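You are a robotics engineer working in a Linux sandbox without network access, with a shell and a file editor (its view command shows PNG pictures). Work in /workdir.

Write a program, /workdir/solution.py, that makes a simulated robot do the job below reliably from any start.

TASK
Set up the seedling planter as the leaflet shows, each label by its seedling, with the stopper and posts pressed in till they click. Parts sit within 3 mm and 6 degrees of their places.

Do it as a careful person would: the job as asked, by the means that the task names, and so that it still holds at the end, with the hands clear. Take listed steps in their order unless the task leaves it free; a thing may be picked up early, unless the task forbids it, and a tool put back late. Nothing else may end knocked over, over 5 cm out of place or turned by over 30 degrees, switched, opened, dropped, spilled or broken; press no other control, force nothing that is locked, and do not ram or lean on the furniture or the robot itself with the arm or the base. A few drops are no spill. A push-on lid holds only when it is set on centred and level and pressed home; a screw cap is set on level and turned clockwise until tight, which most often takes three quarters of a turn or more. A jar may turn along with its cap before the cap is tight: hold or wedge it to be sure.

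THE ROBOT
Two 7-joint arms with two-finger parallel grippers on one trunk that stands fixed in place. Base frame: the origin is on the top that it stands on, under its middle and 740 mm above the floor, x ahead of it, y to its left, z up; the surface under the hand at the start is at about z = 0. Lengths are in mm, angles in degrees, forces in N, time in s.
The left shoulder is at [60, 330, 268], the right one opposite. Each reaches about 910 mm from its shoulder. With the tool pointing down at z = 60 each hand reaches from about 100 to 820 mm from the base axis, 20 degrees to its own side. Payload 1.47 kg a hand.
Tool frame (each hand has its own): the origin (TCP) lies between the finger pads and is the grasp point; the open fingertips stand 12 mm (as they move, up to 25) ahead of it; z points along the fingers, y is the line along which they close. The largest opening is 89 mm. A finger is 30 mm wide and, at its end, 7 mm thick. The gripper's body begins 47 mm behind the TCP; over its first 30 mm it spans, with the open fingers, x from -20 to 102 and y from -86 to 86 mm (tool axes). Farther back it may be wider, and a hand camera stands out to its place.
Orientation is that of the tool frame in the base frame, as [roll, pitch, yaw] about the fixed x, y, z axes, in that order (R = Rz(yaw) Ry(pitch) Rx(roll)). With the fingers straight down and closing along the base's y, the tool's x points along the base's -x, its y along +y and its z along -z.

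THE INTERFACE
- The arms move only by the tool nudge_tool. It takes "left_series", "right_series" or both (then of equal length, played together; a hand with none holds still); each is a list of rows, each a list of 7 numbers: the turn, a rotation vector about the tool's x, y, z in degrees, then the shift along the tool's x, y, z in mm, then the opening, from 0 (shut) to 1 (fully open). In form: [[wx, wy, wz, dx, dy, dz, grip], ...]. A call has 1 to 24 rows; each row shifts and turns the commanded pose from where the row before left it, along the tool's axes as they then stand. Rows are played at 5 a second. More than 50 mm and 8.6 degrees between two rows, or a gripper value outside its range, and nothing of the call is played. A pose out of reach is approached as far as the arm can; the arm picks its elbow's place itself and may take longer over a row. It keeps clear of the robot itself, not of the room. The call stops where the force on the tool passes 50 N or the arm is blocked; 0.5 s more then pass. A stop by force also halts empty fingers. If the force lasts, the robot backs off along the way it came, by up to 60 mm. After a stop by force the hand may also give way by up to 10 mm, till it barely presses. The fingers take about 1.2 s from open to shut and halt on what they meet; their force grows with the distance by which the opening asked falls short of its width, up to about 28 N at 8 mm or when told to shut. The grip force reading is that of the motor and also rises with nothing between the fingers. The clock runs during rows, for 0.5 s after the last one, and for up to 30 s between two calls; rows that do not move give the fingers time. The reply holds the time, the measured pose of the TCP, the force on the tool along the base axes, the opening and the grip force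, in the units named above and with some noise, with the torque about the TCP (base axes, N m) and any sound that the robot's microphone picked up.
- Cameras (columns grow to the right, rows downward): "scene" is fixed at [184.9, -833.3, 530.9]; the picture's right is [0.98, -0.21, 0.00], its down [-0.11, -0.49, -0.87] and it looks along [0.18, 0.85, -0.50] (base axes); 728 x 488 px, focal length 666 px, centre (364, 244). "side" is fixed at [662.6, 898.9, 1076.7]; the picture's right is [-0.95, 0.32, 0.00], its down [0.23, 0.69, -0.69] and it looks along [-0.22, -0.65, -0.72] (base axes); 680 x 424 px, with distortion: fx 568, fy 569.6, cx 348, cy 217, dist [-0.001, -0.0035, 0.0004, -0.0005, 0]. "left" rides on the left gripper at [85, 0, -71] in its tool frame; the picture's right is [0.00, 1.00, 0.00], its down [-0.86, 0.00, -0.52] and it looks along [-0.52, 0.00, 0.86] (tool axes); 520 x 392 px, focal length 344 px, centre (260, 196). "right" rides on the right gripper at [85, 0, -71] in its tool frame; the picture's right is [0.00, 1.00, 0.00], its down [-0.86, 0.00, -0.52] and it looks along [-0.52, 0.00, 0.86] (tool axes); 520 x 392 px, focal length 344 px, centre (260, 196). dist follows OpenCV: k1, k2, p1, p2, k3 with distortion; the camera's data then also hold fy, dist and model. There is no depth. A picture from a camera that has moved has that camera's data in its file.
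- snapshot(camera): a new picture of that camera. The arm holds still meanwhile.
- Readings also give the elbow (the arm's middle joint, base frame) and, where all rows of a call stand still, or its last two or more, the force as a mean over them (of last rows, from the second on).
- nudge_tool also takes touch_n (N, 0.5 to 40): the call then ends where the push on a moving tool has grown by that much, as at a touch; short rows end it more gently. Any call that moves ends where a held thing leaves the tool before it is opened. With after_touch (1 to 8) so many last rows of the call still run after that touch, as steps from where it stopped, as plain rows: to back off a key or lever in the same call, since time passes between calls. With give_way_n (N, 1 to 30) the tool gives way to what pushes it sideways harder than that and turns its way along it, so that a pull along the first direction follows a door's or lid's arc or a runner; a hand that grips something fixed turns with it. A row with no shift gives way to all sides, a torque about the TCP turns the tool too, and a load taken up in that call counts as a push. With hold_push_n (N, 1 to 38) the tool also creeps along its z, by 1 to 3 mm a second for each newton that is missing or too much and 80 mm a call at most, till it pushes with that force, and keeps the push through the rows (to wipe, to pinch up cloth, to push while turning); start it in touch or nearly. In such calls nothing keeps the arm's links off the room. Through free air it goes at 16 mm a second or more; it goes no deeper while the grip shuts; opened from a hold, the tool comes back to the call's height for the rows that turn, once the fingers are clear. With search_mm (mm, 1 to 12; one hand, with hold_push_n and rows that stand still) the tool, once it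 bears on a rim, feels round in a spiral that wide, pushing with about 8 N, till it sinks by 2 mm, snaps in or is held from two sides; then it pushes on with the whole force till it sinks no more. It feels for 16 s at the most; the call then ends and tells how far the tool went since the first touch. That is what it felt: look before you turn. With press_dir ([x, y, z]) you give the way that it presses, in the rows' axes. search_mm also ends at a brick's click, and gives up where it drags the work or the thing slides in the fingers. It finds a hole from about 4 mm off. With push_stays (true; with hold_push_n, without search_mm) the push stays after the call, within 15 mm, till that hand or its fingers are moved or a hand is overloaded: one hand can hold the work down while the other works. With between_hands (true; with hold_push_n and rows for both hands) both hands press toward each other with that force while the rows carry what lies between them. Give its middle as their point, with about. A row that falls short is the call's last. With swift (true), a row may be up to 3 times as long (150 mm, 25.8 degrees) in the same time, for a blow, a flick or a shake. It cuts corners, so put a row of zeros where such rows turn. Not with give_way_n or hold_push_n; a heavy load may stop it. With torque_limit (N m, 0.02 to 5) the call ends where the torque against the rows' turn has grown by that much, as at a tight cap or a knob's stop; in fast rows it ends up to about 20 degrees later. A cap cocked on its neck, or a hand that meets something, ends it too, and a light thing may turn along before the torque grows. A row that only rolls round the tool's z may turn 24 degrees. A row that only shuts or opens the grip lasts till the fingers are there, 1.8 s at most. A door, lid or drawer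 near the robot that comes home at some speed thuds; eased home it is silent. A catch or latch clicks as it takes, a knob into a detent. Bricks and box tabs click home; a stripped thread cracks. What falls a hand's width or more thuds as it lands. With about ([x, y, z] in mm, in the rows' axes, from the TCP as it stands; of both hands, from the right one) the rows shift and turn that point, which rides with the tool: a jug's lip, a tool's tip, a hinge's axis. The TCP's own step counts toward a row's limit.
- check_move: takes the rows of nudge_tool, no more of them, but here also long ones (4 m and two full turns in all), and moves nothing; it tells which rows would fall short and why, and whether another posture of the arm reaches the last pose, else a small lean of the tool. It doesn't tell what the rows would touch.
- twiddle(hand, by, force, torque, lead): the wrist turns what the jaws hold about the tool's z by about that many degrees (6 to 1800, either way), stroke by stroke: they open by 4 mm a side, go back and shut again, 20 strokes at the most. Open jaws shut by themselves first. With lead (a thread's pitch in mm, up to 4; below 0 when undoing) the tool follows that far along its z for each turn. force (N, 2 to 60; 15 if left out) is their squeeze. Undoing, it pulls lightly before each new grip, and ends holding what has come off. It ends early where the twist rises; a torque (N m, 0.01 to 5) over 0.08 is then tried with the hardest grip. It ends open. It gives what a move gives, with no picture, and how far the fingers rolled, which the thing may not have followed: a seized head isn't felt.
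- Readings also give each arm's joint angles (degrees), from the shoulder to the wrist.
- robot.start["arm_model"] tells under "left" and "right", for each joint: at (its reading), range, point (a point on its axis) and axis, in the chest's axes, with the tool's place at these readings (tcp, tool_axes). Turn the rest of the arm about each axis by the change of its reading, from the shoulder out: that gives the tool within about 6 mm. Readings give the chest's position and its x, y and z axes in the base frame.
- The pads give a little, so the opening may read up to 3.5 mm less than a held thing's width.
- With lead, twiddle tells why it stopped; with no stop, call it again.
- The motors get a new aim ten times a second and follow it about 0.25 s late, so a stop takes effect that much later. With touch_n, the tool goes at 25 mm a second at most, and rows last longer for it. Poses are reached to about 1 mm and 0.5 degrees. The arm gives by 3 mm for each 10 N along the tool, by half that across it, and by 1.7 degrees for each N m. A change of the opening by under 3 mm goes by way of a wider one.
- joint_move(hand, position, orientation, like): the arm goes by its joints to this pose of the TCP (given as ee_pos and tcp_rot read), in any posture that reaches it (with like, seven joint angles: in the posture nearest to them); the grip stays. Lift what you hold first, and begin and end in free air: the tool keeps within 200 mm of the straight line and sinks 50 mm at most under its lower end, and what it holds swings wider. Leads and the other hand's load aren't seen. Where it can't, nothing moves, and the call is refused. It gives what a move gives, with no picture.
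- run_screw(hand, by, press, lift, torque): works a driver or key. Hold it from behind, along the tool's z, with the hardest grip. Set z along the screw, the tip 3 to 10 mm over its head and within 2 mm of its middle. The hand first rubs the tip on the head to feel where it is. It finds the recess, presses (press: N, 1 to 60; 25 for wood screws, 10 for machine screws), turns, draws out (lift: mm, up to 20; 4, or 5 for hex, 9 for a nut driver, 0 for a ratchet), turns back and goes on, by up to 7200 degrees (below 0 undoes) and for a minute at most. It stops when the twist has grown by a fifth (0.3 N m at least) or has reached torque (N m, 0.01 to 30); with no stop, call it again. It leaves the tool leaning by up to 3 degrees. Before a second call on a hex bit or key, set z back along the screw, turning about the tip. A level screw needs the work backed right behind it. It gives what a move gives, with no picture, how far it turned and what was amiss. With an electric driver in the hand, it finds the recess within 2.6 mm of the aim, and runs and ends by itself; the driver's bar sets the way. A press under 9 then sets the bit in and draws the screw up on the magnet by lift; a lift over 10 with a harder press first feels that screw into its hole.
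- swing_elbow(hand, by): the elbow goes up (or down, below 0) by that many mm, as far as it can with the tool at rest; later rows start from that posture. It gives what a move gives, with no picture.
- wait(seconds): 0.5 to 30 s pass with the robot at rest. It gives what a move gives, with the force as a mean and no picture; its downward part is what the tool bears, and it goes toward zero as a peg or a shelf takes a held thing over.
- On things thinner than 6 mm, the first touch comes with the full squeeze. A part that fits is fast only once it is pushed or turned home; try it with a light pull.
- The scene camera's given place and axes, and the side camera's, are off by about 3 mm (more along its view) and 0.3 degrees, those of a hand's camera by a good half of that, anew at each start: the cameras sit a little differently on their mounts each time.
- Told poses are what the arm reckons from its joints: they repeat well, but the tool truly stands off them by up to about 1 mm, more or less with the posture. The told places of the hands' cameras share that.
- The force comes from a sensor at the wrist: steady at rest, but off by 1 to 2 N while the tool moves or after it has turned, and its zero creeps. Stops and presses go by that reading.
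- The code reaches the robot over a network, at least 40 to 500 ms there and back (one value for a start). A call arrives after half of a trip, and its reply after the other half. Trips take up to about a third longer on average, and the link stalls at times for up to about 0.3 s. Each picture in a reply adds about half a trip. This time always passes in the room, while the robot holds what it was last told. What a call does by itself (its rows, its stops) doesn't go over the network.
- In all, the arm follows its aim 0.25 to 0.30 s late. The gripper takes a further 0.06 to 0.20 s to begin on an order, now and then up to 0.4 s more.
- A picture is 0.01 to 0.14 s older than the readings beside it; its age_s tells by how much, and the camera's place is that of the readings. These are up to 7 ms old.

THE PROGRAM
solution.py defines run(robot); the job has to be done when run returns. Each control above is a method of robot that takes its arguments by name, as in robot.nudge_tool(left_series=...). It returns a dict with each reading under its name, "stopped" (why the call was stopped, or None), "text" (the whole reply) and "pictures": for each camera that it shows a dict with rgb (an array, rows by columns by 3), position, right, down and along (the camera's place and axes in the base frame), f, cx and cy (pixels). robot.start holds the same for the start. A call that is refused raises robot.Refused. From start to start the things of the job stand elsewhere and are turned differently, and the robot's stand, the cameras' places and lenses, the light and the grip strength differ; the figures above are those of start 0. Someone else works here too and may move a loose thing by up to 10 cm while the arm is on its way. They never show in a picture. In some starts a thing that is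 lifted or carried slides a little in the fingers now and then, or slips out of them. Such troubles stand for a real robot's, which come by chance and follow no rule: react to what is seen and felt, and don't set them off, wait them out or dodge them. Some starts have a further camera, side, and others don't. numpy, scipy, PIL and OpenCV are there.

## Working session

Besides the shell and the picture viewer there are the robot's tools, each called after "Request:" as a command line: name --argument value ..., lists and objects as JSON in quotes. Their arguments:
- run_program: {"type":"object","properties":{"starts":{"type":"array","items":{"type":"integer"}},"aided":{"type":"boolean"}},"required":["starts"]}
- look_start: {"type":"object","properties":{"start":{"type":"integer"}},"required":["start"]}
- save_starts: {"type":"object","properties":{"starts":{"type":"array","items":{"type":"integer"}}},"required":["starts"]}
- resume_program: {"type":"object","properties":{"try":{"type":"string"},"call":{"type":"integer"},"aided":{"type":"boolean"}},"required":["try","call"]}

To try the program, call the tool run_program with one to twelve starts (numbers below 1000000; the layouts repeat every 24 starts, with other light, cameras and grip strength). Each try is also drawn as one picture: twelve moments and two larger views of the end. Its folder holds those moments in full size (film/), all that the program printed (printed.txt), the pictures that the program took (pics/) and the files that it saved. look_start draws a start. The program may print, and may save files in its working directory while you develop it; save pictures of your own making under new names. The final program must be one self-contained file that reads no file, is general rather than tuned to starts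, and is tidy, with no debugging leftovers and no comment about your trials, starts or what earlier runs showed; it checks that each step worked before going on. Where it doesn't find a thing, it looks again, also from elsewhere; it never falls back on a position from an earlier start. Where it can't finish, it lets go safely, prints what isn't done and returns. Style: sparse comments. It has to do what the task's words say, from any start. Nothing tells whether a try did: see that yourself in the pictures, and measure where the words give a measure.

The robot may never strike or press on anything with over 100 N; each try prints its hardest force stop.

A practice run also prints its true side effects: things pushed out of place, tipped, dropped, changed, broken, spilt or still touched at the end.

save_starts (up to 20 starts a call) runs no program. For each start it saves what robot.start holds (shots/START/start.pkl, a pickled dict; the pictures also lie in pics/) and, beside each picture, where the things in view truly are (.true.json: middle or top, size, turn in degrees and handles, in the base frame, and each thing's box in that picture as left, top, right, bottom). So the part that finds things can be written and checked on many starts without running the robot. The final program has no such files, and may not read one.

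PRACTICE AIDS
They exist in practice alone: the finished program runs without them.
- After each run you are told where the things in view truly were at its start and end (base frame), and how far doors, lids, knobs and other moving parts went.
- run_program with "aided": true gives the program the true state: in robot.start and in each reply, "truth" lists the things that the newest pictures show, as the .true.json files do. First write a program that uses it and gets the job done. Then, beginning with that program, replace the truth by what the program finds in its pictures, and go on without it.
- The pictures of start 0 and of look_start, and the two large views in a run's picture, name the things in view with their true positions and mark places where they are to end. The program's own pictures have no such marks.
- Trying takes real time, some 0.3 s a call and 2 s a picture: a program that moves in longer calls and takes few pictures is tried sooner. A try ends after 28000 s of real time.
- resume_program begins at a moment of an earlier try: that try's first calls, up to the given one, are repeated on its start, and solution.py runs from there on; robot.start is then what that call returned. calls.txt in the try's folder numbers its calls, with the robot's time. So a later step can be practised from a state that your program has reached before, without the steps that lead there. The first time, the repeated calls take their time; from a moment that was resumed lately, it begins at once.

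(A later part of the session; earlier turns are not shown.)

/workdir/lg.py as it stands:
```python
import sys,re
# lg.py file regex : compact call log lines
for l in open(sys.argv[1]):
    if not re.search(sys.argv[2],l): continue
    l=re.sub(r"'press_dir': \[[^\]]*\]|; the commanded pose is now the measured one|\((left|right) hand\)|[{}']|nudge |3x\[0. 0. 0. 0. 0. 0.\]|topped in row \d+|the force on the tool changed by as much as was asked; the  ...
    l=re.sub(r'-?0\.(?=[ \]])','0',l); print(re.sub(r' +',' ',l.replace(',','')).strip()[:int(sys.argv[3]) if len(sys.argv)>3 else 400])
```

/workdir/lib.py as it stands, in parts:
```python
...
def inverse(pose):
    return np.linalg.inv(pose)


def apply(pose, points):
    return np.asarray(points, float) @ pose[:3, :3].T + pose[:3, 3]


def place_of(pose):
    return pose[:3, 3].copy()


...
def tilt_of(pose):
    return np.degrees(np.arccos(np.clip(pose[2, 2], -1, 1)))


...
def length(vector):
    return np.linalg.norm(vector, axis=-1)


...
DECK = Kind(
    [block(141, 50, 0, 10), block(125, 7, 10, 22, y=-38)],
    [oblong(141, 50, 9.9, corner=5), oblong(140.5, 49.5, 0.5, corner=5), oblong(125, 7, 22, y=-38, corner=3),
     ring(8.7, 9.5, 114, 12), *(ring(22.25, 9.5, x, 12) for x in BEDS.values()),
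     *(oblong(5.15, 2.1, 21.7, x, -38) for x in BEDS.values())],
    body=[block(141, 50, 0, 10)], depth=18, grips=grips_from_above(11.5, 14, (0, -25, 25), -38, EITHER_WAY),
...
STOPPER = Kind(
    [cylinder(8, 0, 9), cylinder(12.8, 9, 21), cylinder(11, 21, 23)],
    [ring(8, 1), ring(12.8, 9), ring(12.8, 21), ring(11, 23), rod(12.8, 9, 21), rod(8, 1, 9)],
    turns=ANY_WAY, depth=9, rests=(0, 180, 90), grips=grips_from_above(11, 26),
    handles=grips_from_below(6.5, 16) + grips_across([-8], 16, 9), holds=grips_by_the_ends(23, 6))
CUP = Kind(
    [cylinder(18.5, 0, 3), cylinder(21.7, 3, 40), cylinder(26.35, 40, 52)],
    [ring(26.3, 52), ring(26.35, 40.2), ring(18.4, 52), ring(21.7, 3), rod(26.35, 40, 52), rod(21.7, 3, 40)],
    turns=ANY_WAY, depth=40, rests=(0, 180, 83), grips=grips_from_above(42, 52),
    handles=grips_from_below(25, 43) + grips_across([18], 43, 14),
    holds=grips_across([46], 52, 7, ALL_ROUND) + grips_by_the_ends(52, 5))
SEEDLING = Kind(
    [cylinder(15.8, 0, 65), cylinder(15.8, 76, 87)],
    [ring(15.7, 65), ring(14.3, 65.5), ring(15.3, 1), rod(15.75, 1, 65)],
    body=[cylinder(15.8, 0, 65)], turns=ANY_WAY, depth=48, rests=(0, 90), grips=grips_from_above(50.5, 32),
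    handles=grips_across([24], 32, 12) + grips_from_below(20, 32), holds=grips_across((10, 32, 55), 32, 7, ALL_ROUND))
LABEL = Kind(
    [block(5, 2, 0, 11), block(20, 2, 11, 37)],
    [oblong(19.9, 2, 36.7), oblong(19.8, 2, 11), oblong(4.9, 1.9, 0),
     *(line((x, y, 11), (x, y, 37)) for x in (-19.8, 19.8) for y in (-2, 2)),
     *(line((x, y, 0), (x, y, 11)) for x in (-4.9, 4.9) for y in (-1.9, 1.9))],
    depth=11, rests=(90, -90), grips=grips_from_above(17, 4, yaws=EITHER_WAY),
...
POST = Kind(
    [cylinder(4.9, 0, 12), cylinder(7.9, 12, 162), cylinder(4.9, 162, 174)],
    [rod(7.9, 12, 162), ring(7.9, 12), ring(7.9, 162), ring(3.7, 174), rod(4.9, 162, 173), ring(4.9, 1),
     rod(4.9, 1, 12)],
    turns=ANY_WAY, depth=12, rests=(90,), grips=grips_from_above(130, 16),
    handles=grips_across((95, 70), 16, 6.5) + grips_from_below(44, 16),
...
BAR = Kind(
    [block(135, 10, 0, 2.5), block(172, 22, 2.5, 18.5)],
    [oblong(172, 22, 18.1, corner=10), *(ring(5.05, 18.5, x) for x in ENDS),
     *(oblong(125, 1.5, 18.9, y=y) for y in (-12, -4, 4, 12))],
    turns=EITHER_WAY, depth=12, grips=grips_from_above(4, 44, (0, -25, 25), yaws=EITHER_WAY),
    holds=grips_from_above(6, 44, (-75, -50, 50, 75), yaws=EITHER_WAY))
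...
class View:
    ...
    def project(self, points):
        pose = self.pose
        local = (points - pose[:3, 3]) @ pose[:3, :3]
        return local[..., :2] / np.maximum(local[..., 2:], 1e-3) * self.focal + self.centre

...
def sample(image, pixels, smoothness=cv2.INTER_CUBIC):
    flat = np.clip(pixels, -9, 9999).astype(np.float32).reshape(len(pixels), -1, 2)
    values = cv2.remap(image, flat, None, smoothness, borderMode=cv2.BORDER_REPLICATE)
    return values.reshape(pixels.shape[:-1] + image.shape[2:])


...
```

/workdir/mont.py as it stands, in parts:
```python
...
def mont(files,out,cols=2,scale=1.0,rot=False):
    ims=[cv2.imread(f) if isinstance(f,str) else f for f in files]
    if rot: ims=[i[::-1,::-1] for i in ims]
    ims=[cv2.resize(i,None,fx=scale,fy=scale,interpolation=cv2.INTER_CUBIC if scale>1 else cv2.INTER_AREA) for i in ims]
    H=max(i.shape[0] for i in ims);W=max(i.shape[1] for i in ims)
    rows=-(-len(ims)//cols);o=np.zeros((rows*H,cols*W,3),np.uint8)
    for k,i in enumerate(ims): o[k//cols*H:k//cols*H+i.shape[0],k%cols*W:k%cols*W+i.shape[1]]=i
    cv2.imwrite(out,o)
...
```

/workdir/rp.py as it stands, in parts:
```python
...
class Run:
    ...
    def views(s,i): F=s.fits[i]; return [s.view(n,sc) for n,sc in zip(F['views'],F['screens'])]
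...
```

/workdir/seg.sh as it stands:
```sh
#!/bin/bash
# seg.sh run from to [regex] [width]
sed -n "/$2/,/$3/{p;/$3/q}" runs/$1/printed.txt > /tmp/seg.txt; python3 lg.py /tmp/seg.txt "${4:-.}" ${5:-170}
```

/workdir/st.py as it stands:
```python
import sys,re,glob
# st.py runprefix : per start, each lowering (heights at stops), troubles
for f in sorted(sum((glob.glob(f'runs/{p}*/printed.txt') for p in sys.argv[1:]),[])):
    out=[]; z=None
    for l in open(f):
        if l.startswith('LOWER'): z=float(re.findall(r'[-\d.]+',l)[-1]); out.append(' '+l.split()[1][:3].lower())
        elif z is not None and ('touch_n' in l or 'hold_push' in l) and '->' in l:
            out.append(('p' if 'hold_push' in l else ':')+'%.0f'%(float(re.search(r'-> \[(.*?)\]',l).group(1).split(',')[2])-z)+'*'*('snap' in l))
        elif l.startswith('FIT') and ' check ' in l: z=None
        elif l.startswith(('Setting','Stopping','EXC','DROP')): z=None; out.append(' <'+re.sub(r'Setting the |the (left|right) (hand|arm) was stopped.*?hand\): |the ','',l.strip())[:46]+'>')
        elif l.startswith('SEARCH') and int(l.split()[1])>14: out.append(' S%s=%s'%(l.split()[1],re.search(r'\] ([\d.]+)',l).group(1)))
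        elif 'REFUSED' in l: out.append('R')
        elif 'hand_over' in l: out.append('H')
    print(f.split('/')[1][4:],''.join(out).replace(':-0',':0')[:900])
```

Request:
run_program --starts '[96,97,98,99,100,101,102,103,104,105,106,107]' --aided true

```text
start 96: the program ran to its end; ended at 772 s after 560 calls; force stops 0; side effects: none; picture: runs/016_start96/film.png
truly, at the start (base frame, mm): planter trough middle [345.0, 38.0, 38.0], turned -95.0 degrees; planter deck middle [492.0, 318.0, 11.0], turned -2.0 degrees; net cup middle [485.0, 48.0, 26.0], turned 75.0 degrees; basil seedling middle [276.0, -304.0, 44.0], turned 119.0 degrees; basil label middle [435.0, -376.0, 26.0], turned -90.0 degrees; net cup middle [198.0, -191.0, 26.0], turned 169.0 degrees; radish seedling middle [362.0, -389.0, 44.0], turned -13.0 degrees; radish label middle [436.0, -216.0, 26.0], turned -90.0 degrees; net cup middle [531.0, -228.0, 26.0], turned 79.0 degrees; squash seedling middle [266.0, -215.0, 44.0], turned -92.0 degrees; squash label middle [435.0, -296.0, 26.0], turned -90.0 degrees; grow light bar middle [191.0, 53.0, 10.0], turned -94.0 degrees; filler stopper middle [254.0, 402.0, 12.0], turned -116.0 degrees; lamp post middle [358.0, 447.0, 95.0], turned -84.0 degrees; lamp post middle [423.0, 454.0, 95.0], turned -84.0 degrees; label holder middle [435.0, -296.0, 9.0], turned -90.0 degrees
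truly, at the end (base frame, mm): planter trough middle [345.0, 38.0, 38.0], turned -95.0 degrees; planter deck middle [345.0, 38.0, 69.0], turned -95.0 degrees; net cup middle [365.0, 133.0, 54.0], turned 69.0 degrees; basil seedling middle [365.0, 133.0, 76.0], turned 99.0 degrees; basil label middle [316.0, 138.0, 88.0], turned -95.0 degrees; net cup middle [360.0, 59.0, 54.0], turned 146.0 degrees; radish seedling middle [360.0, 60.0, 76.0], turned 73.0 degrees; radish label middle [309.0, 63.0, 88.0], turned -95.0 degrees; net cup middle [353.0, -15.0, 54.0], turned 102.0 degrees; squash seedling middle [353.0, -15.0, 76.0], turned -82.0 degrees; squash label middle [303.0, -11.0, 88.0], turned -95.0 degrees; grow light bar middle [345.0, 38.0, 233.0], turned -94.0 degrees; filler stopper middle [348.0, -77.0, 71.0], turned 104.0 degrees; lamp post middle [358.0, 194.0, 151.0], turned -124.0 degrees; lamp post middle [333.0, -119.0, 151.0], turned -140.0 degrees

start 97: the program ran to its end; ended at 986 s after 624 calls; force stops 0; side effects: none; picture: runs/016_start97/film.png
truly, at the start (base frame, mm): planter trough middle [335.0, 97.0, 38.0], turned -93.0 degrees; planter deck middle [260.0, 404.0, 11.0], turned -1.0 degrees; net cup middle [462.0, -43.0, 26.0], turned 104.0 degrees; basil seedling middle [362.0, -229.0, 44.0], turned 126.0 degrees; basil label middle [545.0, -285.0, 26.0], turned -61.0 degrees; net cup middle [459.0, 53.0, 26.0], turned -58.0 degrees; radish seedling middle [390.0, -304.0, 44.0], turned 160.0 degrees; radish label middle [468.0, -144.0, 26.0], turned -61.0 degrees; net cup middle [151.0, -187.0, 26.0], turned 167.0 degrees; squash seedling middle [235.0, -168.0, 44.0], turned -125.0 degrees;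 squash label middle [506.0, -214.0, 26.0], turned -61.0 degrees; grow light bar middle [177.0, 74.0, 10.0], turned -92.0 degrees; filler stopper middle [238.0, 537.0, 12.0], turned 47.0 degrees; lamp post middle [395.0, 525.0, 95.0], turned -106.0 degrees; lamp post middle [458.0, 508.0, 95.0], turned -106.0 degrees; leaflet middle [623.0, 125.0, 133.0], turned -86.0 degrees
truly, at the end (base frame, mm): planter trough middle [335.0, 97.0, 38.0], turned -93.0 degrees; planter deck middle [334.0, 96.0, 69.0], turned -93.0 degrees; net cup middle [348.0, 117.0, 54.0], turned 85.0 degrees; basil seedling middle [352.0, 192.0, 76.0], turned 92.0 degrees; basil label middle [302.0, 195.0, 88.0], turned -93.0 degrees; net cup middle [352.0, 192.0, 54.0], turned -18.0 degrees; radish seedling middle [347.0, 117.0, 76.0], turned -113.0 degrees; radish label middle [298.0, 120.0, 88.0], turned -93.0 degrees; net cup middle [343.0, 42.0, 54.0], turned 120.0 degrees; squash seedling middle [344.0, 42.0, 76.0], turned 127.0 degrees; squash label middle [293.0, 45.0, 88.0], turned -93.0 degrees; grow light bar middle [335.0, 97.0, 233.0], turned -93.0 degrees; filler stopper middle [340.0, -19.0, 71.0], turned -61.0 degrees; lamp post middle [344.0, 254.0, 151.0], turned -123.0 degrees; lamp post middle [326.0, -60.0, 151.0], turned -138.0 degrees

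start 98: the program ran to its end; ended at 1038 s after 747 calls; force stops 0; side effects: none; picture: runs/016_start98/film.png
truly, at the start (base frame, mm): planter trough middle [370.0, 109.0, 38.0], turned -87.0 degrees; planter deck middle [371.0, 366.0, 11.0], turned -2.0 degrees; net cup middle [506.0, 116.0, 26.0], turned -162.0 degrees; basil seedling middle [358.0, -236.0, 44.0], turned -128.0 degrees; basil label middle [493.0, -306.0, 26.0], turned -99.0 degrees; net cup middle [99.0, 123.0, 26.0], turned 176.0 degrees; radish seedling middle [346.0, -338.0, 44.0], turned -94.0 degrees; radish label middle [518.0, -148.0, 26.0], turned -99.0 degrees; net cup middle [34.0, -173.0, 26.0], turned 78.0 degrees; squash seedling middle [362.0, -126.0, 44.0], turned 75.0 degrees; squash label middle [505.0, -227.0, 26.0], turned -99.0 degrees; grow light bar middle [230.0, 83.0, 10.0], turned -88.0 degrees; filler stopper middle [153.0, 478.0, 12.0], turned 138.0 degrees; lamp post middle [298.0, 467.0, 95.0], turned -91.0 degrees; lamp post middle [363.0, 466.0, 95.0], turned -91.0 degrees; label holder middle [505.0, -227.0, 9.0], turned -99.0 degrees
truly, at the end (base frame, mm): planter trough middle [370.0, 109.0, 38.0], turned -87.0 degrees; planter deck middle [370.0, 110.0, 69.0], turned -87.0 degrees; net cup middle [385.0, 58.0, 54.0], turned -161.0 degrees; basil seedling middle [377.0, 206.0, 76.0], turned -128.0 degrees; basil label middle [327.0, 205.0, 88.0], turned -87.0 degrees; net cup middle [377.0, 207.0, 54.0], turned 136.0 degrees; radish seedling middle [381.0, 133.0, 76.0], turned 14.0 degrees; radish label middle [331.0, 130.0, 88.0], turned -87.0 degrees; net cup middle [381.0, 132.0, 54.0], turned 8.0 degrees; squash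 seedling middle [386.0, 58.0, 76.0], turned 78.0 degrees; squash label middle [335.0, 55.0, 88.0], turned 93.0 degrees; grow light bar middle [370.0, 108.0, 233.0], turned -87.0 degrees; filler stopper middle [388.0, -3.0, 71.0], turned 45.0 degrees; lamp post middle [361.0, 265.0, 151.0], turned -132.0 degrees; lamp post middle [378.0, -48.0, 151.0], turned -147.0 degrees

start 99: the program ran to its end; ended at 757 s after 548 calls; force stops 0; side effects: none; picture: runs/016_start99/film.png
truly, at the start (base frame, mm): planter trough middle [338.0, 313.0, 38.0], turned -85.0 degrees; planter deck middle [441.0, 587.0, 11.0], turned -2.0 degrees; net cup middle [288.0, 86.0, 26.0], turned -114.0 degrees; basil seedling middle [376.0, -60.0, 44.0], turned -154.0 degrees; basil label middle [501.0, -127.0, 26.0], turned -82.0 degrees; net cup middle [76.0, 155.0, 26.0], turned -123.0 degrees; radish seedling middle [166.0, -135.0, 44.0], turned -27.0 degrees; radish label middle [479.0, 31.0, 26.0], turned -82.0 degrees; net cup middle [256.0, -47.0, 26.0], turned -115.0 degrees; squash seedling middle [355.0, 63.0, 44.0], turned 178.0 degrees; squash label middle [490.0, -48.0, 26.0], turned -82.0 degrees; grow light bar middle [206.0, 294.0, 10.0], turned -87.0 degrees; filler stopper middle [201.0, 705.0, 12.0], turned 110.0 degrees; lamp post middle [411.0, 708.0, 95.0], turned -79.0 degrees; lamp post middle [475.0, 721.0, 95.0], turned -79.0 degrees; label holder middle [490.0, -48.0, 9.0], turned -82.0 degrees
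truly, at the end (base frame, mm): planter trough middle [338.0, 313.0, 38.0], turned -85.0 degrees; planter deck middle [337.0, 314.0, 69.0], turned -85.0 degrees; net cup middle [348.0, 337.0, 54.0], turned -49.0 degrees; basil seedling middle [342.0, 411.0, 76.0], turned -76.0 degrees; basil label middle [292.0, 407.0, 88.0], turned -85.0 degrees; net cup middle [354.0, 262.0, 54.0], turned -59.0 degrees; radish seedling middle [348.0, 337.0, 76.0], turned 98.0 degrees; radish label middle [298.0, 332.0, 88.0], turned -85.0 degrees; net cup middle [342.0, 411.0, 54.0], turned -51.0 degrees; squash seedling middle [355.0, 263.0, 76.0], turned -162.0 degrees; squash label middle [304.0, 258.0, 88.0], turned -85.0 degrees; grow light bar middle [338.0, 312.0, 233.0], turned -85.0 degrees; filler stopper middle [359.0, 201.0, 71.0], turned -50.0 degrees; lamp post middle [324.0, 469.0, 151.0], turned -100.0 degrees; lamp post middle [352.0, 156.0, 151.0], turned -145.0 degrees

start 100: the program ran to its end; ended at 864 s after 554 calls; force stops 0; side effects: none; picture: runs/016_start100/film.png
truly, at the start (base frame, mm): planter trough middle [362.0, 98.0, 38.0], turned -90.0 degrees; planter deck middle [425.0, 341.0, 11.0], turned 2.0 degrees; net cup middle [477.0, -50.0, 26.0], turned 84.0 degrees; basil seedling middle [268.0, -102.0, 44.0], turned 1.0 degrees; basil label middle [450.0, -287.0, 26.0], turned -93.0 degrees; net cup middle [539.0, -292.0, 26.0], turned -4.0 degrees; radish seedling middle [367.0, -216.0, 44.0], turned 110.0 degrees; radish label middle [458.0, -127.0, 26.0], turned -93.0 degrees; net cup middle [90.0, -216.0, 26.0], turned -51.0 degrees; squash seedling middle [348.0, -132.0, 44.0], turned -159.0 degrees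; squash label middle [454.0, -207.0, 26.0], turned -93.0 degrees; grow light bar middle [162.0, 34.0, 10.0], turned 100.0 degrees; filler stopper middle [188.0, 497.0, 12.0], turned -128.0 degrees; lamp post middle [349.0, 498.0, 95.0], turned -74.0 degrees; lamp post middle [411.0, 515.0, 95.0], turned -74.0 degrees; post holder middle [349.0, 498.0, 10.0], turned -74.0 degrees
truly, at the end (base frame, mm): planter trough middle [362.0, 98.0, 38.0], turned -91.0 degrees; planter deck middle [362.0, 97.0, 69.0], turned -91.0 degrees; net cup middle [374.0, 44.0, 54.0], turned 68.0 degrees; basil seedling middle [375.0, 193.0, 76.0], turned -75.0 degrees; basil label middle [325.0, 194.0, 88.0], turned -91.0 degrees; net cup middle [374.0, 119.0, 54.0], turned -4.0 degrees; radish seedling middle [374.0, 119.0, 76.0], turned 110.0 degrees; radish label middle [324.0, 119.0, 88.0], turned -90.0 degrees; net cup middle [375.0, 194.0, 54.0], turned 84.0 degrees; squash seedling middle [373.0, 44.0, 76.0], turned -146.0 degrees; squash label middle [323.0, 44.0, 88.0], turned -90.0 degrees; grow light bar middle [363.0, 97.0, 233.0], turned 89.0 degrees; filler stopper middle [372.0, -17.0, 71.0], turned 111.0 degrees; lamp post middle [364.0, 255.0, 151.0], turned -106.0 degrees; lamp post middle [361.0, -59.0, 151.0], turned -165.0 degrees

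start 101: the program ran to its end; ended at 882 s after 606 calls; force stops 0; side effects: none; picture: runs/016_start101/film.png
truly, at the start (base frame, mm): planter trough middle [357.0, -31.0, 38.0], turned -58.0 degrees; planter deck middle [364.0, 234.0, 11.0], turned -1.0 degrees; net cup middle [395.0, -541.0, 26.0], turned 158.0 degrees; basil seedling middle [391.0, -260.0, 44.0], turned 62.0 degrees; basil label middle [483.0, -466.0, 26.0], turned -100.0 degrees; net cup middle [31.0, -209.0, 26.0], turned 111.0 degrees; radish seedling middle [345.0, -444.0, 44.0], turned -171.0 degrees; radish label middle [512.0, -308.0, 26.0], turned -100.0 degrees; net cup middle [192.0, -467.0, 26.0], turned 167.0 degrees; squash seedling middle [323.0, -324.0, 44.0], turned -84.0 degrees; squash label middle [498.0, -387.0, 26.0], turned -100.0 degrees; grow light bar middle [145.0, -27.0, 10.0], turned 97.0 degrees; filler stopper middle [200.0, 402.0, 12.0], turned 76.0 degrees; lamp post middle [375.0, 342.0, 95.0], turned -84.0 degrees; lamp post middle [440.0, 349.0, 95.0], turned -84.0 degrees; label holder middle [498.0, -387.0, 9.0], turned -100.0 degrees
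truly, at the end (base frame, mm): planter trough middle [357.0, -31.0, 38.0], turned -58.0 degrees; planter deck middle [357.0, -31.0, 69.0], turned -58.0 degrees; net cup middle [316.0, 58.0, 54.0], turned -126.0 degrees; basil seedling middle [316.0, 58.0, 76.0], turned 20.0 degrees; basil label middle [274.0, 31.0, 88.0], turned -58.0 degrees; net cup middle [396.0, -69.0, 54.0], turned 53.0 degrees; radish seedling middle [356.0, -5.0, 76.0], turned -2.0 degrees; radish label middle [313.0, -32.0, 88.0], turned -58.0 degrees; net cup middle [356.0, -5.0, 54.0], turned -131.0 degrees; squash seedling middle [397.0, -69.0, 76.0], turned 23.0 degrees; squash label middle [353.0, -96.0, 88.0], turned -58.0 degrees; grow light bar middle [357.0, -32.0, 233.0], turned 122.0 degrees; filler stopper middle [428.0, -121.0, 71.0], turned -13.0 degrees; lamp post middle [273.0, 101.0, 151.0], turned -118.0 degrees; lamp post middle [440.0, -164.0, 151.0], turned -133.0 degrees

start 102: the program ran to its end; ended at 972 s after 573 calls; force stops 0; side effects: none; picture: runs/016_start102/film.png
truly, at the start (base frame, mm): planter trough middle [380.0, 100.0, 38.0], turned -77.0 degrees; planter deck middle [303.0, 373.0, 11.0], turned -1.0 degrees; net cup middle [119.0, 151.0, 26.0], turned -31.0 degrees; basil seedling middle [258.0, -225.0, 44.0], turned 16.0 degrees; basil label middle [471.0, -338.0, 26.0], turned -93.0 degrees; net cup middle [180.0, -272.0, 26.0], turned -25.0 degrees; radish seedling middle [291.0, -284.0, 44.0], turned -21.0 degrees; radish label middle [478.0, -178.0, 26.0], turned -93.0 degrees; net cup middle [74.0, -86.0, 26.0], turned 88.0 degrees; squash seedling middle [240.0, -123.0, 44.0], turned 75.0 degrees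; squash label middle [475.0, -258.0, 26.0], turned -93.0 degrees; grow light bar middle [224.0, 108.0, 10.0], turned -96.0 degrees; filler stopper middle [310.0, 557.0, 12.0], turned 108.0 degrees; lamp post middle [233.0, 477.0, 95.0], turned -91.0 degrees; lamp post middle [298.0, 476.0, 95.0], turned -91.0 degrees; leaflet middle [674.0, 212.0, 133.0], turned -99.0 degrees
truly, at the end (base frame, mm): planter trough middle [380.0, 99.0, 38.0], turned -77.0 degrees; planter deck middle [381.0, 99.0, 69.0], turned -77.0 degrees; net cup middle [370.0, 197.0, 54.0], turned 42.0 degrees; basil seedling middle [370.0, 197.0, 76.0], turned -30.0 degrees; basil label middle [321.0, 185.0, 88.0], turned -77.0 degrees; net cup middle [388.0, 124.0, 54.0], turned 122.0 degrees; radish seedling middle [388.0, 124.0, 76.0], turned 7.0 degrees; radish label middle [339.0, 112.0, 88.0], turned -77.0 degrees; net cup middle [405.0, 51.0, 54.0], turned 147.0 degrees; squash seedling middle [405.0, 50.0, 76.0], turned 59.0 degrees; squash label middle [356.0, 39.0, 88.0], turned -77.0 degrees; grow light bar middle [381.0, 99.0, 233.0], turned -77.0 degrees; filler stopper middle [419.0, -9.0, 71.0], turned -14.0 degrees; lamp post middle [344.0, 252.0, 151.0], turned -152.0 degrees; lamp post middle [417.0, -54.0, 151.0], turned -122.0 degrees

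start 103: the program ran to its end; ended at 943 s after 614 calls; force stops 0; side effects: none; picture: runs/016_start103/film.png
truly, at the start (base frame, mm): planter trough middle [409.0, 112.0, 38.0], turned 59.0 degrees; planter deck middle [383.0, 375.0, 11.0], turned 0.0 degrees; basil seedling middle [229.0, -240.0, 44.0], turned -106.0 degrees; basil label middle [451.0, -290.0, 26.0], turned -96.0 degrees; net cup middle [552.0, -379.0, 26.0], turned 124.0 degrees; radish seedling middle [304.0, -203.0, 44.0], turned 127.0 degrees; radish label middle [467.0, -131.0, 26.0], turned -96.0 degrees; net cup middle [295.0, -367.0, 26.0], turned -35.0 degrees; squash seedling middle [300.0, -111.0, 44.0], turned -61.0 degrees; squash label middle [459.0, -210.0, 26.0], turned -96.0 degrees; grow light bar middle [148.0, 98.0, 10.0], turned -110.0 degrees; filler stopper middle [283.0, 548.0, 12.0], turned -139.0 degrees; lamp post middle [432.0, 489.0, 95.0], turned -101.0 degrees; lamp post middle [496.0, 477.0, 95.0], turned -101.0 degrees; label holder middle [459.0, -210.0, 9.0], turned -96.0 degrees; leaflet middle [679.0, 179.0, 133.0], turned -85.0 degrees
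truly, at the end (base frame, mm): planter trough middle [409.0, 111.0, 38.0], turned 59.0 degrees; planter deck middle [410.0, 112.0, 69.0], turned 59.0 degrees; net cup middle [427.0, 164.0, 54.0], turned -163.0 degrees; basil seedling middle [350.0, 34.0, 76.0], turned -76.0 degrees; basil label middle [393.0, 9.0, 88.0], turned 59.0 degrees; net cup middle [389.0, 99.0, 54.0], turned 65.0 degrees; radish seedling middle [389.0, 99.0, 76.0], turned 111.0 degrees; radish label middle [432.0, 74.0, 88.0], turned 59.0 degrees; net cup middle [350.0, 34.0, 54.0], turned -51.0 degrees; squash seedling middle [426.0, 164.0, 76.0], turned 75.0 degrees; squash label middle [470.0, 138.0, 88.0], turned 59.0 degrees; grow light bar middle [410.0, 112.0, 233.0], turned -121.0 degrees; filler stopper middle [458.0, 216.0, 71.0], turned 100.0 degrees; lamp post middle [329.0, -23.0, 151.0], turned 179.0 degrees; lamp post middle [489.0, 246.0, 151.0], turned -91.0 degrees

start 104: the program ran to its end; ended at 913 s after 606 calls; force stops 0; side effects: none; picture: runs/016_start104/film.png
truly, at the start (base frame, mm): planter trough middle [348.0, -3.0, 38.0], turned -104.0 degrees; planter deck middle [344.0, 269.0, 11.0], turned 8.0 degrees; net cup middle [266.0, -442.0, 26.0], turned -25.0 degrees; basil seedling middle [336.0, -275.0, 44.0], turned -83.0 degrees; basil label middle [412.0, -432.0, 26.0], turned -106.0 degrees; net cup middle [562.0, -253.0, 26.0], turned -78.0 degrees; radish seedling middle [433.0, -514.0, 44.0], turned -93.0 degrees; radish label middle [456.0, -278.0, 26.0], turned -106.0 degrees; net cup middle [167.0, -357.0, 26.0], turned 58.0 degrees; squash seedling middle [232.0, -250.0, 44.0], turned 164.0 degrees; squash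 label middle [434.0, -355.0, 26.0], turned -106.0 degrees; grow light bar middle [97.0, -11.0, 10.0], turned -85.0 degrees; filler stopper middle [293.0, 475.0, 12.0], turned 44.0 degrees; lamp post middle [315.0, 395.0, 95.0], turned -93.0 degrees; lamp post middle [380.0, 392.0, 95.0], turned -93.0 degrees; leaflet middle [705.0, 38.0, 133.0], turned -93.0 degrees
truly, at the end (base frame, mm): planter trough middle [348.0, -3.0, 38.0], turned -104.0 degrees; planter deck middle [349.0, -2.0, 69.0], turned -104.0 degrees; net cup middle [349.0, -56.0, 54.0], turned -40.0 degrees; basil seedling middle [384.0, 90.0, 76.0], turned -67.0 degrees; basil label middle [335.0, 101.0, 88.0], turned -103.0 degrees; net cup middle [367.0, 16.0, 54.0], turned -149.0 degrees; radish seedling middle [367.0, 17.0, 76.0], turned 43.0 degrees; radish label middle [317.0, 29.0, 88.0], turned -104.0 degrees; net cup middle [384.0, 89.0, 54.0], turned 29.0 degrees; squash seedling middle [349.0, -56.0, 76.0], turned -151.0 degrees; squash label middle [300.0, -44.0, 88.0], turned -104.0 degrees; grow light bar middle [348.0, -2.0, 233.0], turned 76.0 degrees; filler stopper middle [333.0, -116.0, 71.0], turned -119.0 degrees; lamp post middle [385.0, 150.0, 151.0], turned -134.0 degrees; lamp post middle [311.0, -155.0, 151.0], turned -164.0 degrees

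start 105: the program ran to its end; ended at 998 s after 594 calls; force stops 0; side effects: none; picture: runs/016_start105/film.png
truly, at the start (base frame, mm): planter trough middle [417.0, -90.0, 38.0], turned -95.0 degrees; planter deck middle [380.0, 173.0, 11.0], turned 0.0 degrees; net cup middle [400.0, -617.0, 26.0], turned 36.0 degrees; basil seedling middle [492.0, -332.0, 44.0], turned 1.0 degrees; basil label middle [438.0, -500.0, 26.0], turned -90.0 degrees; net cup middle [181.0, -464.0, 26.0], turned -57.0 degrees; radish seedling middle [379.0, -382.0, 44.0], turned 95.0 degrees; radish label middle [438.0, -340.0, 26.0], turned -90.0 degrees; net cup middle [584.0, -423.0, 26.0], turned 44.0 degrees; squash seedling middle [271.0, -324.0, 44.0], turned 141.0 degrees; squash label middle [438.0, -420.0, 26.0], turned -90.0 degrees; grow light bar middle [189.0, -146.0, 10.0], turned 86.0 degrees; filler stopper middle [191.0, 295.0, 12.0], turned -14.0 degrees; lamp post middle [355.0, 304.0, 95.0], turned -100.0 degrees; lamp post middle [419.0, 293.0, 95.0], turned -100.0 degrees; leaflet middle [703.0, -93.0, 133.0], turned -86.0 degrees
truly, at the end (base frame, mm): planter trough middle [415.0, -90.0, 38.0], turned -95.0 degrees; planter deck middle [416.0, -90.0, 69.0], turned -95.0 degrees; net cup middle [437.0, 5.0, 54.0], turned 72.0 degrees; basil seedling middle [437.0, 6.0, 76.0], turned 115.0 degrees; basil label middle [387.0, 10.0, 88.0], turned -95.0 degrees; net cup middle [430.0, -70.0, 54.0], turned -49.0 degrees; radish seedling middle [430.0, -69.0, 76.0], turned 165.0 degrees; radish label middle [380.0, -65.0, 88.0], turned -95.0 degrees; net cup middle [423.0, -145.0, 54.0], turned 26.0 degrees; squash seedling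 middle [423.0, -145.0, 76.0], turned -166.0 degrees; squash label middle [373.0, -140.0, 88.0], turned -95.0 degrees; grow light bar middle [415.0, -91.0, 233.0], turned 85.0 degrees; filler stopper middle [417.0, -205.0, 71.0], turned 97.0 degrees; lamp post middle [430.0, 66.0, 151.0], turned -140.0 degrees; lamp post middle [401.0, -246.0, 151.0], turned -140.0 degrees

start 106: the program ran to its end; ended at 852 s after 576 calls; force stops 0; side effects: none; picture: runs/016_start106/film.png
truly, at the start (base frame, mm): planter trough middle [329.0, 104.0, 38.0], turned 91.0 degrees; planter deck middle [486.0, 59.0, 11.0], turned 94.0 degrees; net cup middle [114.0, 0.0, 26.0], turned 160.0 degrees; basil seedling middle [276.0, -237.0, 44.0], turned 88.0 degrees; basil label middle [438.0, -300.0, 26.0], turned -90.0 degrees; net cup middle [586.0, -144.0, 26.0], turned -40.0 degrees; radish seedling middle [274.0, -378.0, 44.0], turned -97.0 degrees; radish label middle [438.0, -140.0, 26.0], turned -90.0 degrees; net cup middle [206.0, -170.0, 26.0], turned 90.0 degrees; squash seedling middle [355.0, -183.0, 44.0], turned 39.0 degrees; squash label middle [438.0, -220.0, 26.0], turned -90.0 degrees; grow light bar middle [210.0, 70.0, 10.0], turned -87.0 degrees; filler stopper middle [300.0, 535.0, 12.0], turned -4.0 degrees; lamp post middle [202.0, 455.0, 95.0], turned -101.0 degrees; lamp post middle [265.0, 443.0, 95.0], turned -101.0 degrees; label holder middle [438.0, -220.0, 9.0], turned -90.0 degrees
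truly, at the end (base frame, mm): planter trough middle [329.0, 104.0, 38.0], turned 92.0 degrees; planter deck middle [328.0, 103.0, 69.0], turned 91.0 degrees; net cup middle [315.0, 156.0, 54.0], turned 161.0 degrees; basil seedling middle [318.0, 4.0, 76.0], turned 89.0 degrees; basil label middle [368.0, 7.0, 88.0], turned 91.0 degrees; net cup middle [318.0, 5.0, 54.0], turned -129.0 degrees; radish seedling middle [316.0, 80.0, 76.0], turned -21.0 degrees; radish label middle [367.0, 81.0, 88.0], turned 91.0 degrees; net cup middle [316.0, 80.0, 54.0], turned -29.0 degrees; squash seedling middle [316.0, 156.0, 76.0], turned 101.0 degrees; squash label middle [365.0, 157.0, 88.0], turned 91.0 degrees; grow light bar middle [329.0, 104.0, 233.0], turned -88.0 degrees; filler stopper middle [313.0, 216.0, 71.0], turned -123.0 degrees; lamp post middle [333.0, -53.0, 151.0], turned 106.0 degrees; lamp post middle [325.0, 261.0, 151.0], turned -104.0 degrees

start 107: the program ran to its end; ended at 1066 s after 691 calls; force stops 0; side effects: none; picture: runs/016_start107/film.png
truly, at the start (base frame, mm): planter trough middle [405.0, -2.0, 38.0], turned 94.0 degrees; planter deck middle [339.0, 244.0, 11.0], turned -1.0 degrees; net cup middle [616.0, -304.0, 26.0], turned 0.0 degrees; basil seedling middle [251.0, -282.0, 44.0], turned -78.0 degrees; basil label middle [410.0, -440.0, 26.0], turned -86.0 degrees; net cup middle [177.0, -381.0, 26.0], turned 32.0 degrees; radish seedling middle [156.0, -251.0, 44.0], turned -25.0 degrees; radish label middle [400.0, -280.0, 26.0], turned -86.0 degrees; net cup middle [211.0, -515.0, 26.0], turned -44.0 degrees; squash seedling middle [320.0, -245.0, 44.0], turned 123.0 degrees; squash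 label middle [405.0, -360.0, 26.0], turned -86.0 degrees; grow light bar middle [183.0, -33.0, 10.0], turned -104.0 degrees; filler stopper middle [177.0, 330.0, 12.0], turned -90.0 degrees; lamp post middle [380.0, 418.0, 95.0], turned -94.0 degrees; lamp post middle [445.0, 413.0, 95.0], turned -94.0 degrees; label holder middle [405.0, -360.0, 9.0], turned -86.0 degrees
truly, at the end (base frame, mm): planter trough middle [405.0, -2.0, 38.0], turned 94.0 degrees; planter deck middle [420.0, 0.0, 47.0], turned 94.0 degrees; net cup middle [407.0, 52.0, 38.0], turned 68.0 degrees; basil seedling middle [402.0, -99.0, 53.0], turned -105.0 degrees; basil label middle [444.0, -96.0, 85.0], turned 94.0 degrees; net cup middle [412.0, -23.0, 38.0], turned -124.0 degrees; radish seedling middle [396.0, -25.0, 53.0], turned 18.0 degrees; radish label middle [438.0, -21.0, 86.0], turned 94.0 degrees; net cup middle [418.0, -97.0, 38.0], turned -3.0 degrees; squash seedling middle [391.0, 52.0, 53.0], turned 144.0 degrees; squash label middle [408.0, -639.0, 2.0], turned -143.0 degrees; grow light bar middle [183.0, -33.0, 10.0], turned -104.0 degrees; filler stopper middle [401.0, 113.0, 41.0], turned -156.0 degrees; lamp post middle [380.0, 418.0, 95.0], turned -94.0 degrees; lamp post middle [445.0, 413.0, 95.0], turned -94.0 degrees
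```

```bash
cd /workdir; python3 st.py 016
```

```text
start100  dec:-1 sto:0* cup:1 cup:0 cup:0 see:0 see:0 see:0 lab:9p-0:0 lab:10p1:1 lab:8p-0:0 pos:0* pos:0* bar:0
start101  <deck: deck is not where it was.> S20=1.49 S21=1.48 dec:5 sto:8p1*:1 cup:35p0:0 cup:0 cup:0 see:0 see:0 see:0 lab:9p-0:0 lab:9p0:0 lab:8p0:0 pos:0* pos:0* bar:0
start102  dec:0 sto:1* cup:0 cup:0 cup:0 see:0 see:0 see:0 lab:9p-0:0 lab:0 lab:9p0:0 pos:0* pos:0* bar:0
start103  dec:5 sto:0* cup:0 <net cup: net cup is not where it was.> S46=1.66 S47=1.67 cup:0 cup:0 see:0 see:0 see:0 lab:9p0:0 lab:10p0:0 lab:10p0:0 pos:0* pos:0* bar:1
start104  dec:4 sto:7p0*:0 cup:1 <net cup: net cup is not where it was.> S48=1.67 S49=1.72 S51=0.69 cup:1 cup:0 see:0 see:0 see:0 lab:9p0:0 lab:10p0:0 lab:10p0:0 pos:0* pos:0* bar:9 <light bar: it does not go in.> bar:1
start105  dec:2 sto:7p1*:1 cup:0 cup:35p0:0 cup:35p0:0 see:-1 see:0:0 see:0 lab:9p0:0 lab:12p6:5 lab:12p5:4p4:4 pos:0* pos:0* bar:1
start106  dec:-1 sto:0* cup:0 cup:0 cup:0 see:0 see:0 see:0 lab:9p0:0 lab:9p-0:0 lab:13p6:6p5:5 pos:0* pos:-1* bar:10 <light bar: it does not go in.> bar:1
start107  dec:-1 sto:1* cup:0 cup:1 cup:0 see:0 see:0 see:0 <basil label: basil label slipped out.> S91=1.39 S92=1.26HH lab:9p0:0 lab:9p0:0 lab:13p8:7p7:6 <squash label: it does not go in.> <squash label: deck is not where it was.> S155=0.53 S157=0.47 S159=0.53 S161=0.42 S163=0.57 <squash label: squash label slipped out.> S168=1.54 S169=1.36 S188=0.61 S190=0.81 S191=0.8 S193=0.63 S195=0.63 S197=0.61 S199=0.06 S201=0.19 S203=0.0 S205=0.0 <Stopping: deck cannot be found.>
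start96  dec:0 sto:1* cup:0 cup:0 cup:36p-0:0 see:0 see:-2 see:-2 lab:8p-1:-1 lab:8p-1:-1 lab:9p-1:-1 pos:0* pos:10p0*:0 bar:0
start97  dec:0 <deck: deck does not look seated.> S24=1.55 S25=1.55 dec:-1 sto:1* cup:0 cup:0 cup:34p-0:0 see:-1:-2 see:2:0 see:0 lab:2 lab:12p6:5p4:4 lab:3 pos:0* pos:0* bar:0
start98  dec:0RRRRRRRRRHH sto:7p0*:0 cup:35p0:0 <net cup: right arm finds no way to [  33. -172> cup:35p0:1 cup:0 see:1 see:0 see:0 lab:0 lab:9p0:0 <squash label: squash label slipped out.> S126=1.35 S127=1.35HH lab:15p7:7 pos:0* pos:10p0*:0 bar:8 <light bar: it does not go in.> bar:10 bar:11 bar:7 bar:11 bar:1
start99  dec:-1 sto:7p0*:0 cup:34p-0:0 cup:35p-0:0 cup:0 see:-1 see:0 see:0 lab:8p-1:-1 lab:8p-1:-1 lab:9p-0:0 pos:-1* pos:-1* bar:0
```

```bash
cd /workdir && grep -n 'PLAN.*LABEL' runs/016_start107/printed.txt | cut -c1-60; n=$(grep 'PLAN.*LABEL' runs/016_start107/printed.txt | tail -1 | cut -d' ' -f2); ./seg.sh 016_start107 "PLAN $n" 'SEARCH' . 175 | grep -vE 'joint|wait.*F\[-?0\.. -?0\.. -?0\..\]' | sed -n '9,42p'
```

```text
425:PLAN 86 LABEL right c4 g0 w4 r43 t0 right c8 g0 w4 r13 t
471:PLAN 110 LABEL right c8 g11 w40 r12 t1 left c8 g1 w4 r13
539:PLAN 126 LABEL right c5 g0 w4 r43 t0 right c8 g0 w4 r13 
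589:PLAN 138 LABEL right c4 g0 w4 r43 t0 right c7 g0 w4 r13 
FIT 141 measure LABEL_HOLDER [72] 2 [0 0 0] [0 0 0] 1.0 13
FIT 142 measure LABEL [72] 0.5 [-0.1 0.2 0 ] [-0.2 0 0 ] 0.93 25
# 668.4 r 4x[0 0.2 0.1 -0.3 0.1 17. ] g22 touch_n: 5 -> [405.0 -359.5 65.8] [-180.0 -0.4 -86.4] F[-0.1 0.1 -0.1] T[-0.01 -0.02 0.0] o22.1/0.1
# 670.1 r 5x[0 0 0 -0.1 0 18. ] g22 touch_n: 3 -> [405.0 -359.6 47.9] [-180.0 -0.4 -86.4] F[-0.1 0.1 0.0] T[-0.01 -0.01 0.0] o22.1/0.1
# 671.5 r 1x[0 0 0 0 0 0] g0 -> [405.0 -359.6 47.9] [-180.0 -0.4 -86.4] F[0.0 0.1 -0.1] T[-0.01 0.01 0.0] o4.0/25.7
# 673.3 r 5x[ 0 0 0 0.1 0 -20 ] g0 -> [405.1 -359.5 67.5] [-180.0 -0.4 -86.4] F[0.0 0.0 -0.2] T[-0.01 0.0 0.0] o4.0/25.8
# 675.1 r 6x[ 0 0 0 0.3 0 -83.1] g0 -> [405.0 -358.7 151.9] [-180.0 -0.4 -86.3] F[0.1 -0.1 -0.2] T[0.03 0.02 0.0] o4.0/25.7
PIC 73 right call 462
FIT 143 <genexpr> LABEL [73] 0.6 [ 0.5 -0.1 0.5] [0 -0.1 0.1] 0.62 13
FIT 144 <genexpr> LABEL [73] 2 [ 1.4 -0.1 6.8] [-0.3 8.8 0.1] 0.86 19
FIT 145 measure DECK [73] 2 [ 0.1 0 -0.1] [0 0 0.1] 1.0 28
LOWER LABEL right [0 0] [439.3 54. 68.5] tool [439.4 56.3 116.3]
# 680.9 r 2x[ 0.3 -9. -0.2 2.5 0.6 19.4] g0 -> [440.6 55.5 151.2] [-179.8 8.9 94.5] F[-0.4 -0.3 -0.3] T[0.03 -0.06 0.0] o4.0/25.7
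# 681.9 r 2x[ 0.2 0.2 0 2.8 -1.1 12.6] g0 -> [438.3 56.7 137.9] [-179.6 8.3 94.5] F[-0.4 -0.5 -0.3] T[0.06 -0.07 -0.02] o4.0/25.8
# 683.8 r 1x[0 -0.2 0 0.1 0.7 2. ] g0 -> [439.4 56.6 135.8] [-179.6 8.8 94.5] F[-0.7 -0.2 0.2] T[0.04 -0.11 0.01] o4.0/25.6
# 685.7 r 1x[ 0 0.1 0 0 0.1 2. ] g0 -> [439.3 56.4 133.8] [-179.6 8.9 94.5] F[-0.4 -0.4 -0.4] T[0.06 -0.07 0.01] o4.0/26.3
# 688.2 r 10x[0 0 0 3.6 0.2 23.7] g0 touch_n: 4 -> [439.5 56.5 129.3] [-179.6 8.4 94.5] F[0.2 0.2 0.4] T[0.01 0.0 0.01] o4.0/26.2 ["s : the force on the tool changed by as muc
PIC 74 right call 472
FIT 146 <genexpr> LABEL [74] 0.6 [ 0 -0.3 0 ] [0 0.1 0.1] 0.95 19
FIT 147 <genexpr> LABEL [74] 2 [ 0.1 -0.3 -0.2] [0 0.3 0.1] 0.95 19
# 695.4 r 6x[0 0 0 0 0 0] g0 hold_push_n: 3 search_mm: 4 -> [438.5 59.8 123.8] [179.9 8.5 94.5] F[0.4 -0.2 0.6] T[0.06 0.0 0.0] o4.0/25.3 [the right tool went since the first 
# 696.5 r 5x[ 0 0 0 1.6 0 10.4] g0 touch_n: 3 -> [438.6 59.8 123.7] [179.9 8.5 94.5] F[0.3 0.0 0.4] T[0.02 0.0 0.0] o4.0/25.7 ["s : the force on the tool changed by as much as
# 698.3 r 6x[0 0 0 0 0 0] g0 hold_push_n: 7 give_way_n: 3 -> [438.8 60.1 122.9] [179.8 8.5 94.4] F[-0.3 -1.6 6.1] T[-0.08 0.04 -0.02] o4.0/25.7
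# 699.5 r 4x[0 0 0 1.4 0 9.5] g0 touch_n: 3 -> [438.9 60.0 122.7] [179.9 8.4 94.5] F[0.0 -0.4 0.6] T[0.06 -0.03 0.0] o4.0/25.8 ["s : the force on the tool changed by as much a
# 701.1 r 5x[ 0 0 0 -2.6 0 -17.4] g0 -> [437.9 59.8 139.9] [179.8 8.3 94.4] F[-0.3 0.0 -3.0] T[0.11 -0.08 -0.01] o4.0/25.2
# 702.2 wait r [] -> [438.0 59.9 139.4] [-179.9 8.7 94.2] F[-0.4 -0.2 -2.7] T[0.08 -0.06 -0.09] o4.0/25.7
PIC 75 right call 479
FIT 148 <genexpr> LABEL [75] 0.6 [ 0 -0.2 -0.1] [-0.1 0.1 0.2] 0.77 17
FIT 149 <genexpr> LABEL [75] 2 [ 0.2 -0.1 -0.4] [-0.7 0.4 0.2] 0.88 15
# 703.7 r 4x[ 0 0 0 -5.8 0.1 -39.6] g0 -> [438.4 59.7 181.3] [-179.8 8.8 94.4] F[0.2 -0.5 -0.2] T[0.08 0.03 0.0] o4.0/25.5
Setting the squash label: it does not go in.
PIC 76 right call 483
FIT 150 <genexpr> LABEL [76] 0.6 [ 0.7 0 0.5] [-0.1 -0.1 0.1] 0.74 17
FIT 151 <genexpr> LABEL [76] 2 [ 0.2 -0.1 2.8] [-0.4 -1.2 0.1] 0.94 16
```

```bash
cd /workdir && cat > t_slid.py <<'EOF'
from rp import *
import sys
NM=dict(DECK='deck',STOPPER='stopper',CUP='cup',SEEDLING='seedling',LABEL='label',POST='post',BAR='bar')
def loads(pre):
  for d in sorted(glob.glob(f'runs/{pre}*')):
    R=Run(d.split('/')[1])
    for i,F in enumerate(R.fits):
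        if F['who']=='<genexpr>' and F['spread'][0]<1:
            m=R.log['views'][F['views'][0]]; k=getattr(lib,F['kind']); c=apply(F['pose'],k.middle)
            T=[t for t in m['truth'] or () if t['name'].endswith(NM[F['kind']]) and length(c-t['centre'])<30]
            if T: yield d,R,i,F,m,k,T[0]
if __name__=='__main__':
  for d,R,i,F,m,k,t in loads(sys.argv[1]):
    G=R.fits[i+1]; A=m['tool'][:3,:3]
    e=[(apply(p,k.middle)-t['centre'])@A for p in (F['pose'],F['out'][0],G['out'][0])]; tl=[round(tilt_of(p)) for p in (F['pose'],F['out'][0],G['out'][0])]
    if length(e[0][[0,2]])>2.8 or abs(tl[0]-t['tilt'])>2: print(d[14:],i,F['kind'][:4],'err xz',*[x[[0,2]].round(1) for x in (e[0],e[2])],'tilt',tl[0],tl[2],'true',t['tilt'],'found',*F['out'][1:],*G['out'][1:])
EOF
./py t_slid.py 016
```

```text
101 43 DECK err xz [ 0.1 -3.5] [-0.1  1.4] tilt 0 6 true 6 found 14 48 42 52
104 19 DECK err xz [-1.1 -5.6] [-0.  0.] tilt 0 7 true 8 found 19 50 43 53
105 19 DECK err xz [-0.2 -3.9] [-0.3  1.1] tilt 0 6 true 6 found 18 50 50 51
105 112 LABE err xz [ 1.5 -1.8] [ 0.5 -0.7] tilt 0 3 true 7 found 17 23 20 26
105 124 LABE err xz [ 1.2 -1.7] [ 2.4 -3. ] tilt 0 3 true 6 found 14 17 22 22
105 152 BAR err xz [ 1.  -3.1] [ 1.  -0.6] tilt 0 0 true 0 found 45 46 45 46
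106 118 LABE err xz [ 0.8 -2. ] [ 1.2 -2.6] tilt 0 0 true 8 found 16 16 17 17
107 143 LABE err xz [-1.2 -9.4] [ 1.5 -2.6] tilt 0 9 true 1 found 13 21 19 22
107 146 LABE err xz [ 0.9 -2.2] [ 1.1 -2.4] tilt 0 1 true 10 found 19 20 19 20
107 148 LABE err xz [ 1.2 -2.3] [ 1.6 -2.8] tilt 0 1 true 10 found 17 22 15 17
107 150 LABE err xz [ 0.8 -4. ] [ 0.6 -1.1] tilt 0 1 true 10 found 17 23 16 17
107 164 LABE err xz [ 1.6 -9.9] [ 3. -4.] tilt 9 11 true 1 found 14 22 17 21
107 166 LABE err xz [ 2.8 -3.1] [ 2.9 -3.1] tilt 11 11 true 1 found 19 23 19 23
97 19 DECK err xz [-3.1 -1.8] [-4.   9.7] tilt 0 7 true 21 found 6 71 10 76
97 139 LABE err xz [ 1.3 -1.7] [ 1.4 -1.8] tilt 0 0 true 7 found 13 18 15 19
97 151 LABE err xz [ 1.6 -1.3] [ 1.9 -1.5] tilt 0 1 true 5 found 14 16 15 16
98 19 DECK err xz [ 0.3 -7.6] [ 0.7 -0.4] tilt 0 9 true 9 found 22 51 49 56
98 72 SEED err xz [ 0.6 -3.2] [ 0.6 -0.1] tilt 0 1 true 1 found 21 29 23 28
98 148 LABE err xz [-0.4  0.6] [-1.2  1.6] tilt 93 93 true 90 found 23 32 25 32
98 157 LABE err xz [ 0.5 -4. ] [ 1.3 -2.2] tilt 0 2 true 6 found 14 16 16 16
```

```bash
cd /workdir && cat > /tmp/a.py <<'EOF'
from rp import *
ims=[]
def ortho(v,p,y):
    k=11; xs=np.arange(-25,25,1/k); zs=np.arange(41,-4,-1/k)
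    P=np.stack(np.meshgrid(xs,[y],zs),-1)[0].transpose(1,0,2)
    im=(255*(sample(v.rgb,v.project(apply(p,P))).clip(0,255)/255)**.7).astype(np.uint8)[:,:,::-1].copy()
    for x,z in [(x,z) for x in (-20,-5,5,20) for z in np.arange(0,38,1.)]+[(x,z) for z in (0,11,37) for x in np.arange(-20,21,1.)]: cv2.circle(im,(int((x+25)*k),int((41-z)*k)),1,(255,255,0),-1)
    return im
for run in ('016_start107','016_start98'):
    R=Run(run)
    for i,F in enumerate(R.fits):
        if F['kind']=='LABEL' and F['who'] in('measure','hand_over') and abs(F['pose'][2,1])>.7:
            v=R.views(i)[0]; p=F['out'][0]; e=apply(inverse(p),place_of(v.pose)); print(run,i,F['who'],e.round()); ims.append(ortho(v,p,2*np.sign(e[1])))
R=Run('016_start107'); v=R.views(92)[0]; p=R.fits[92]['out'][1]; ims=ims[:3]+[ortho(v,p,2*np.sign(apply(inverse(p),place_of(v.pose))[1]))]
mont(ims,'v/a.png',2)
EOF
./py /tmp/a.py
```

```text
016_start107 111 measure [   3. -205.  -64.]
016_start107 112 measure [   1. -132.  -65.]
016_start98 146 measure [  -0. -208.  -68.]
016_start98 147 measure [   0. -132.  -65.]
016_start98 152 hand_over [ 82.   3. 195.]
016_start98 153 hand_over [ 84.  -0. 152.]
```

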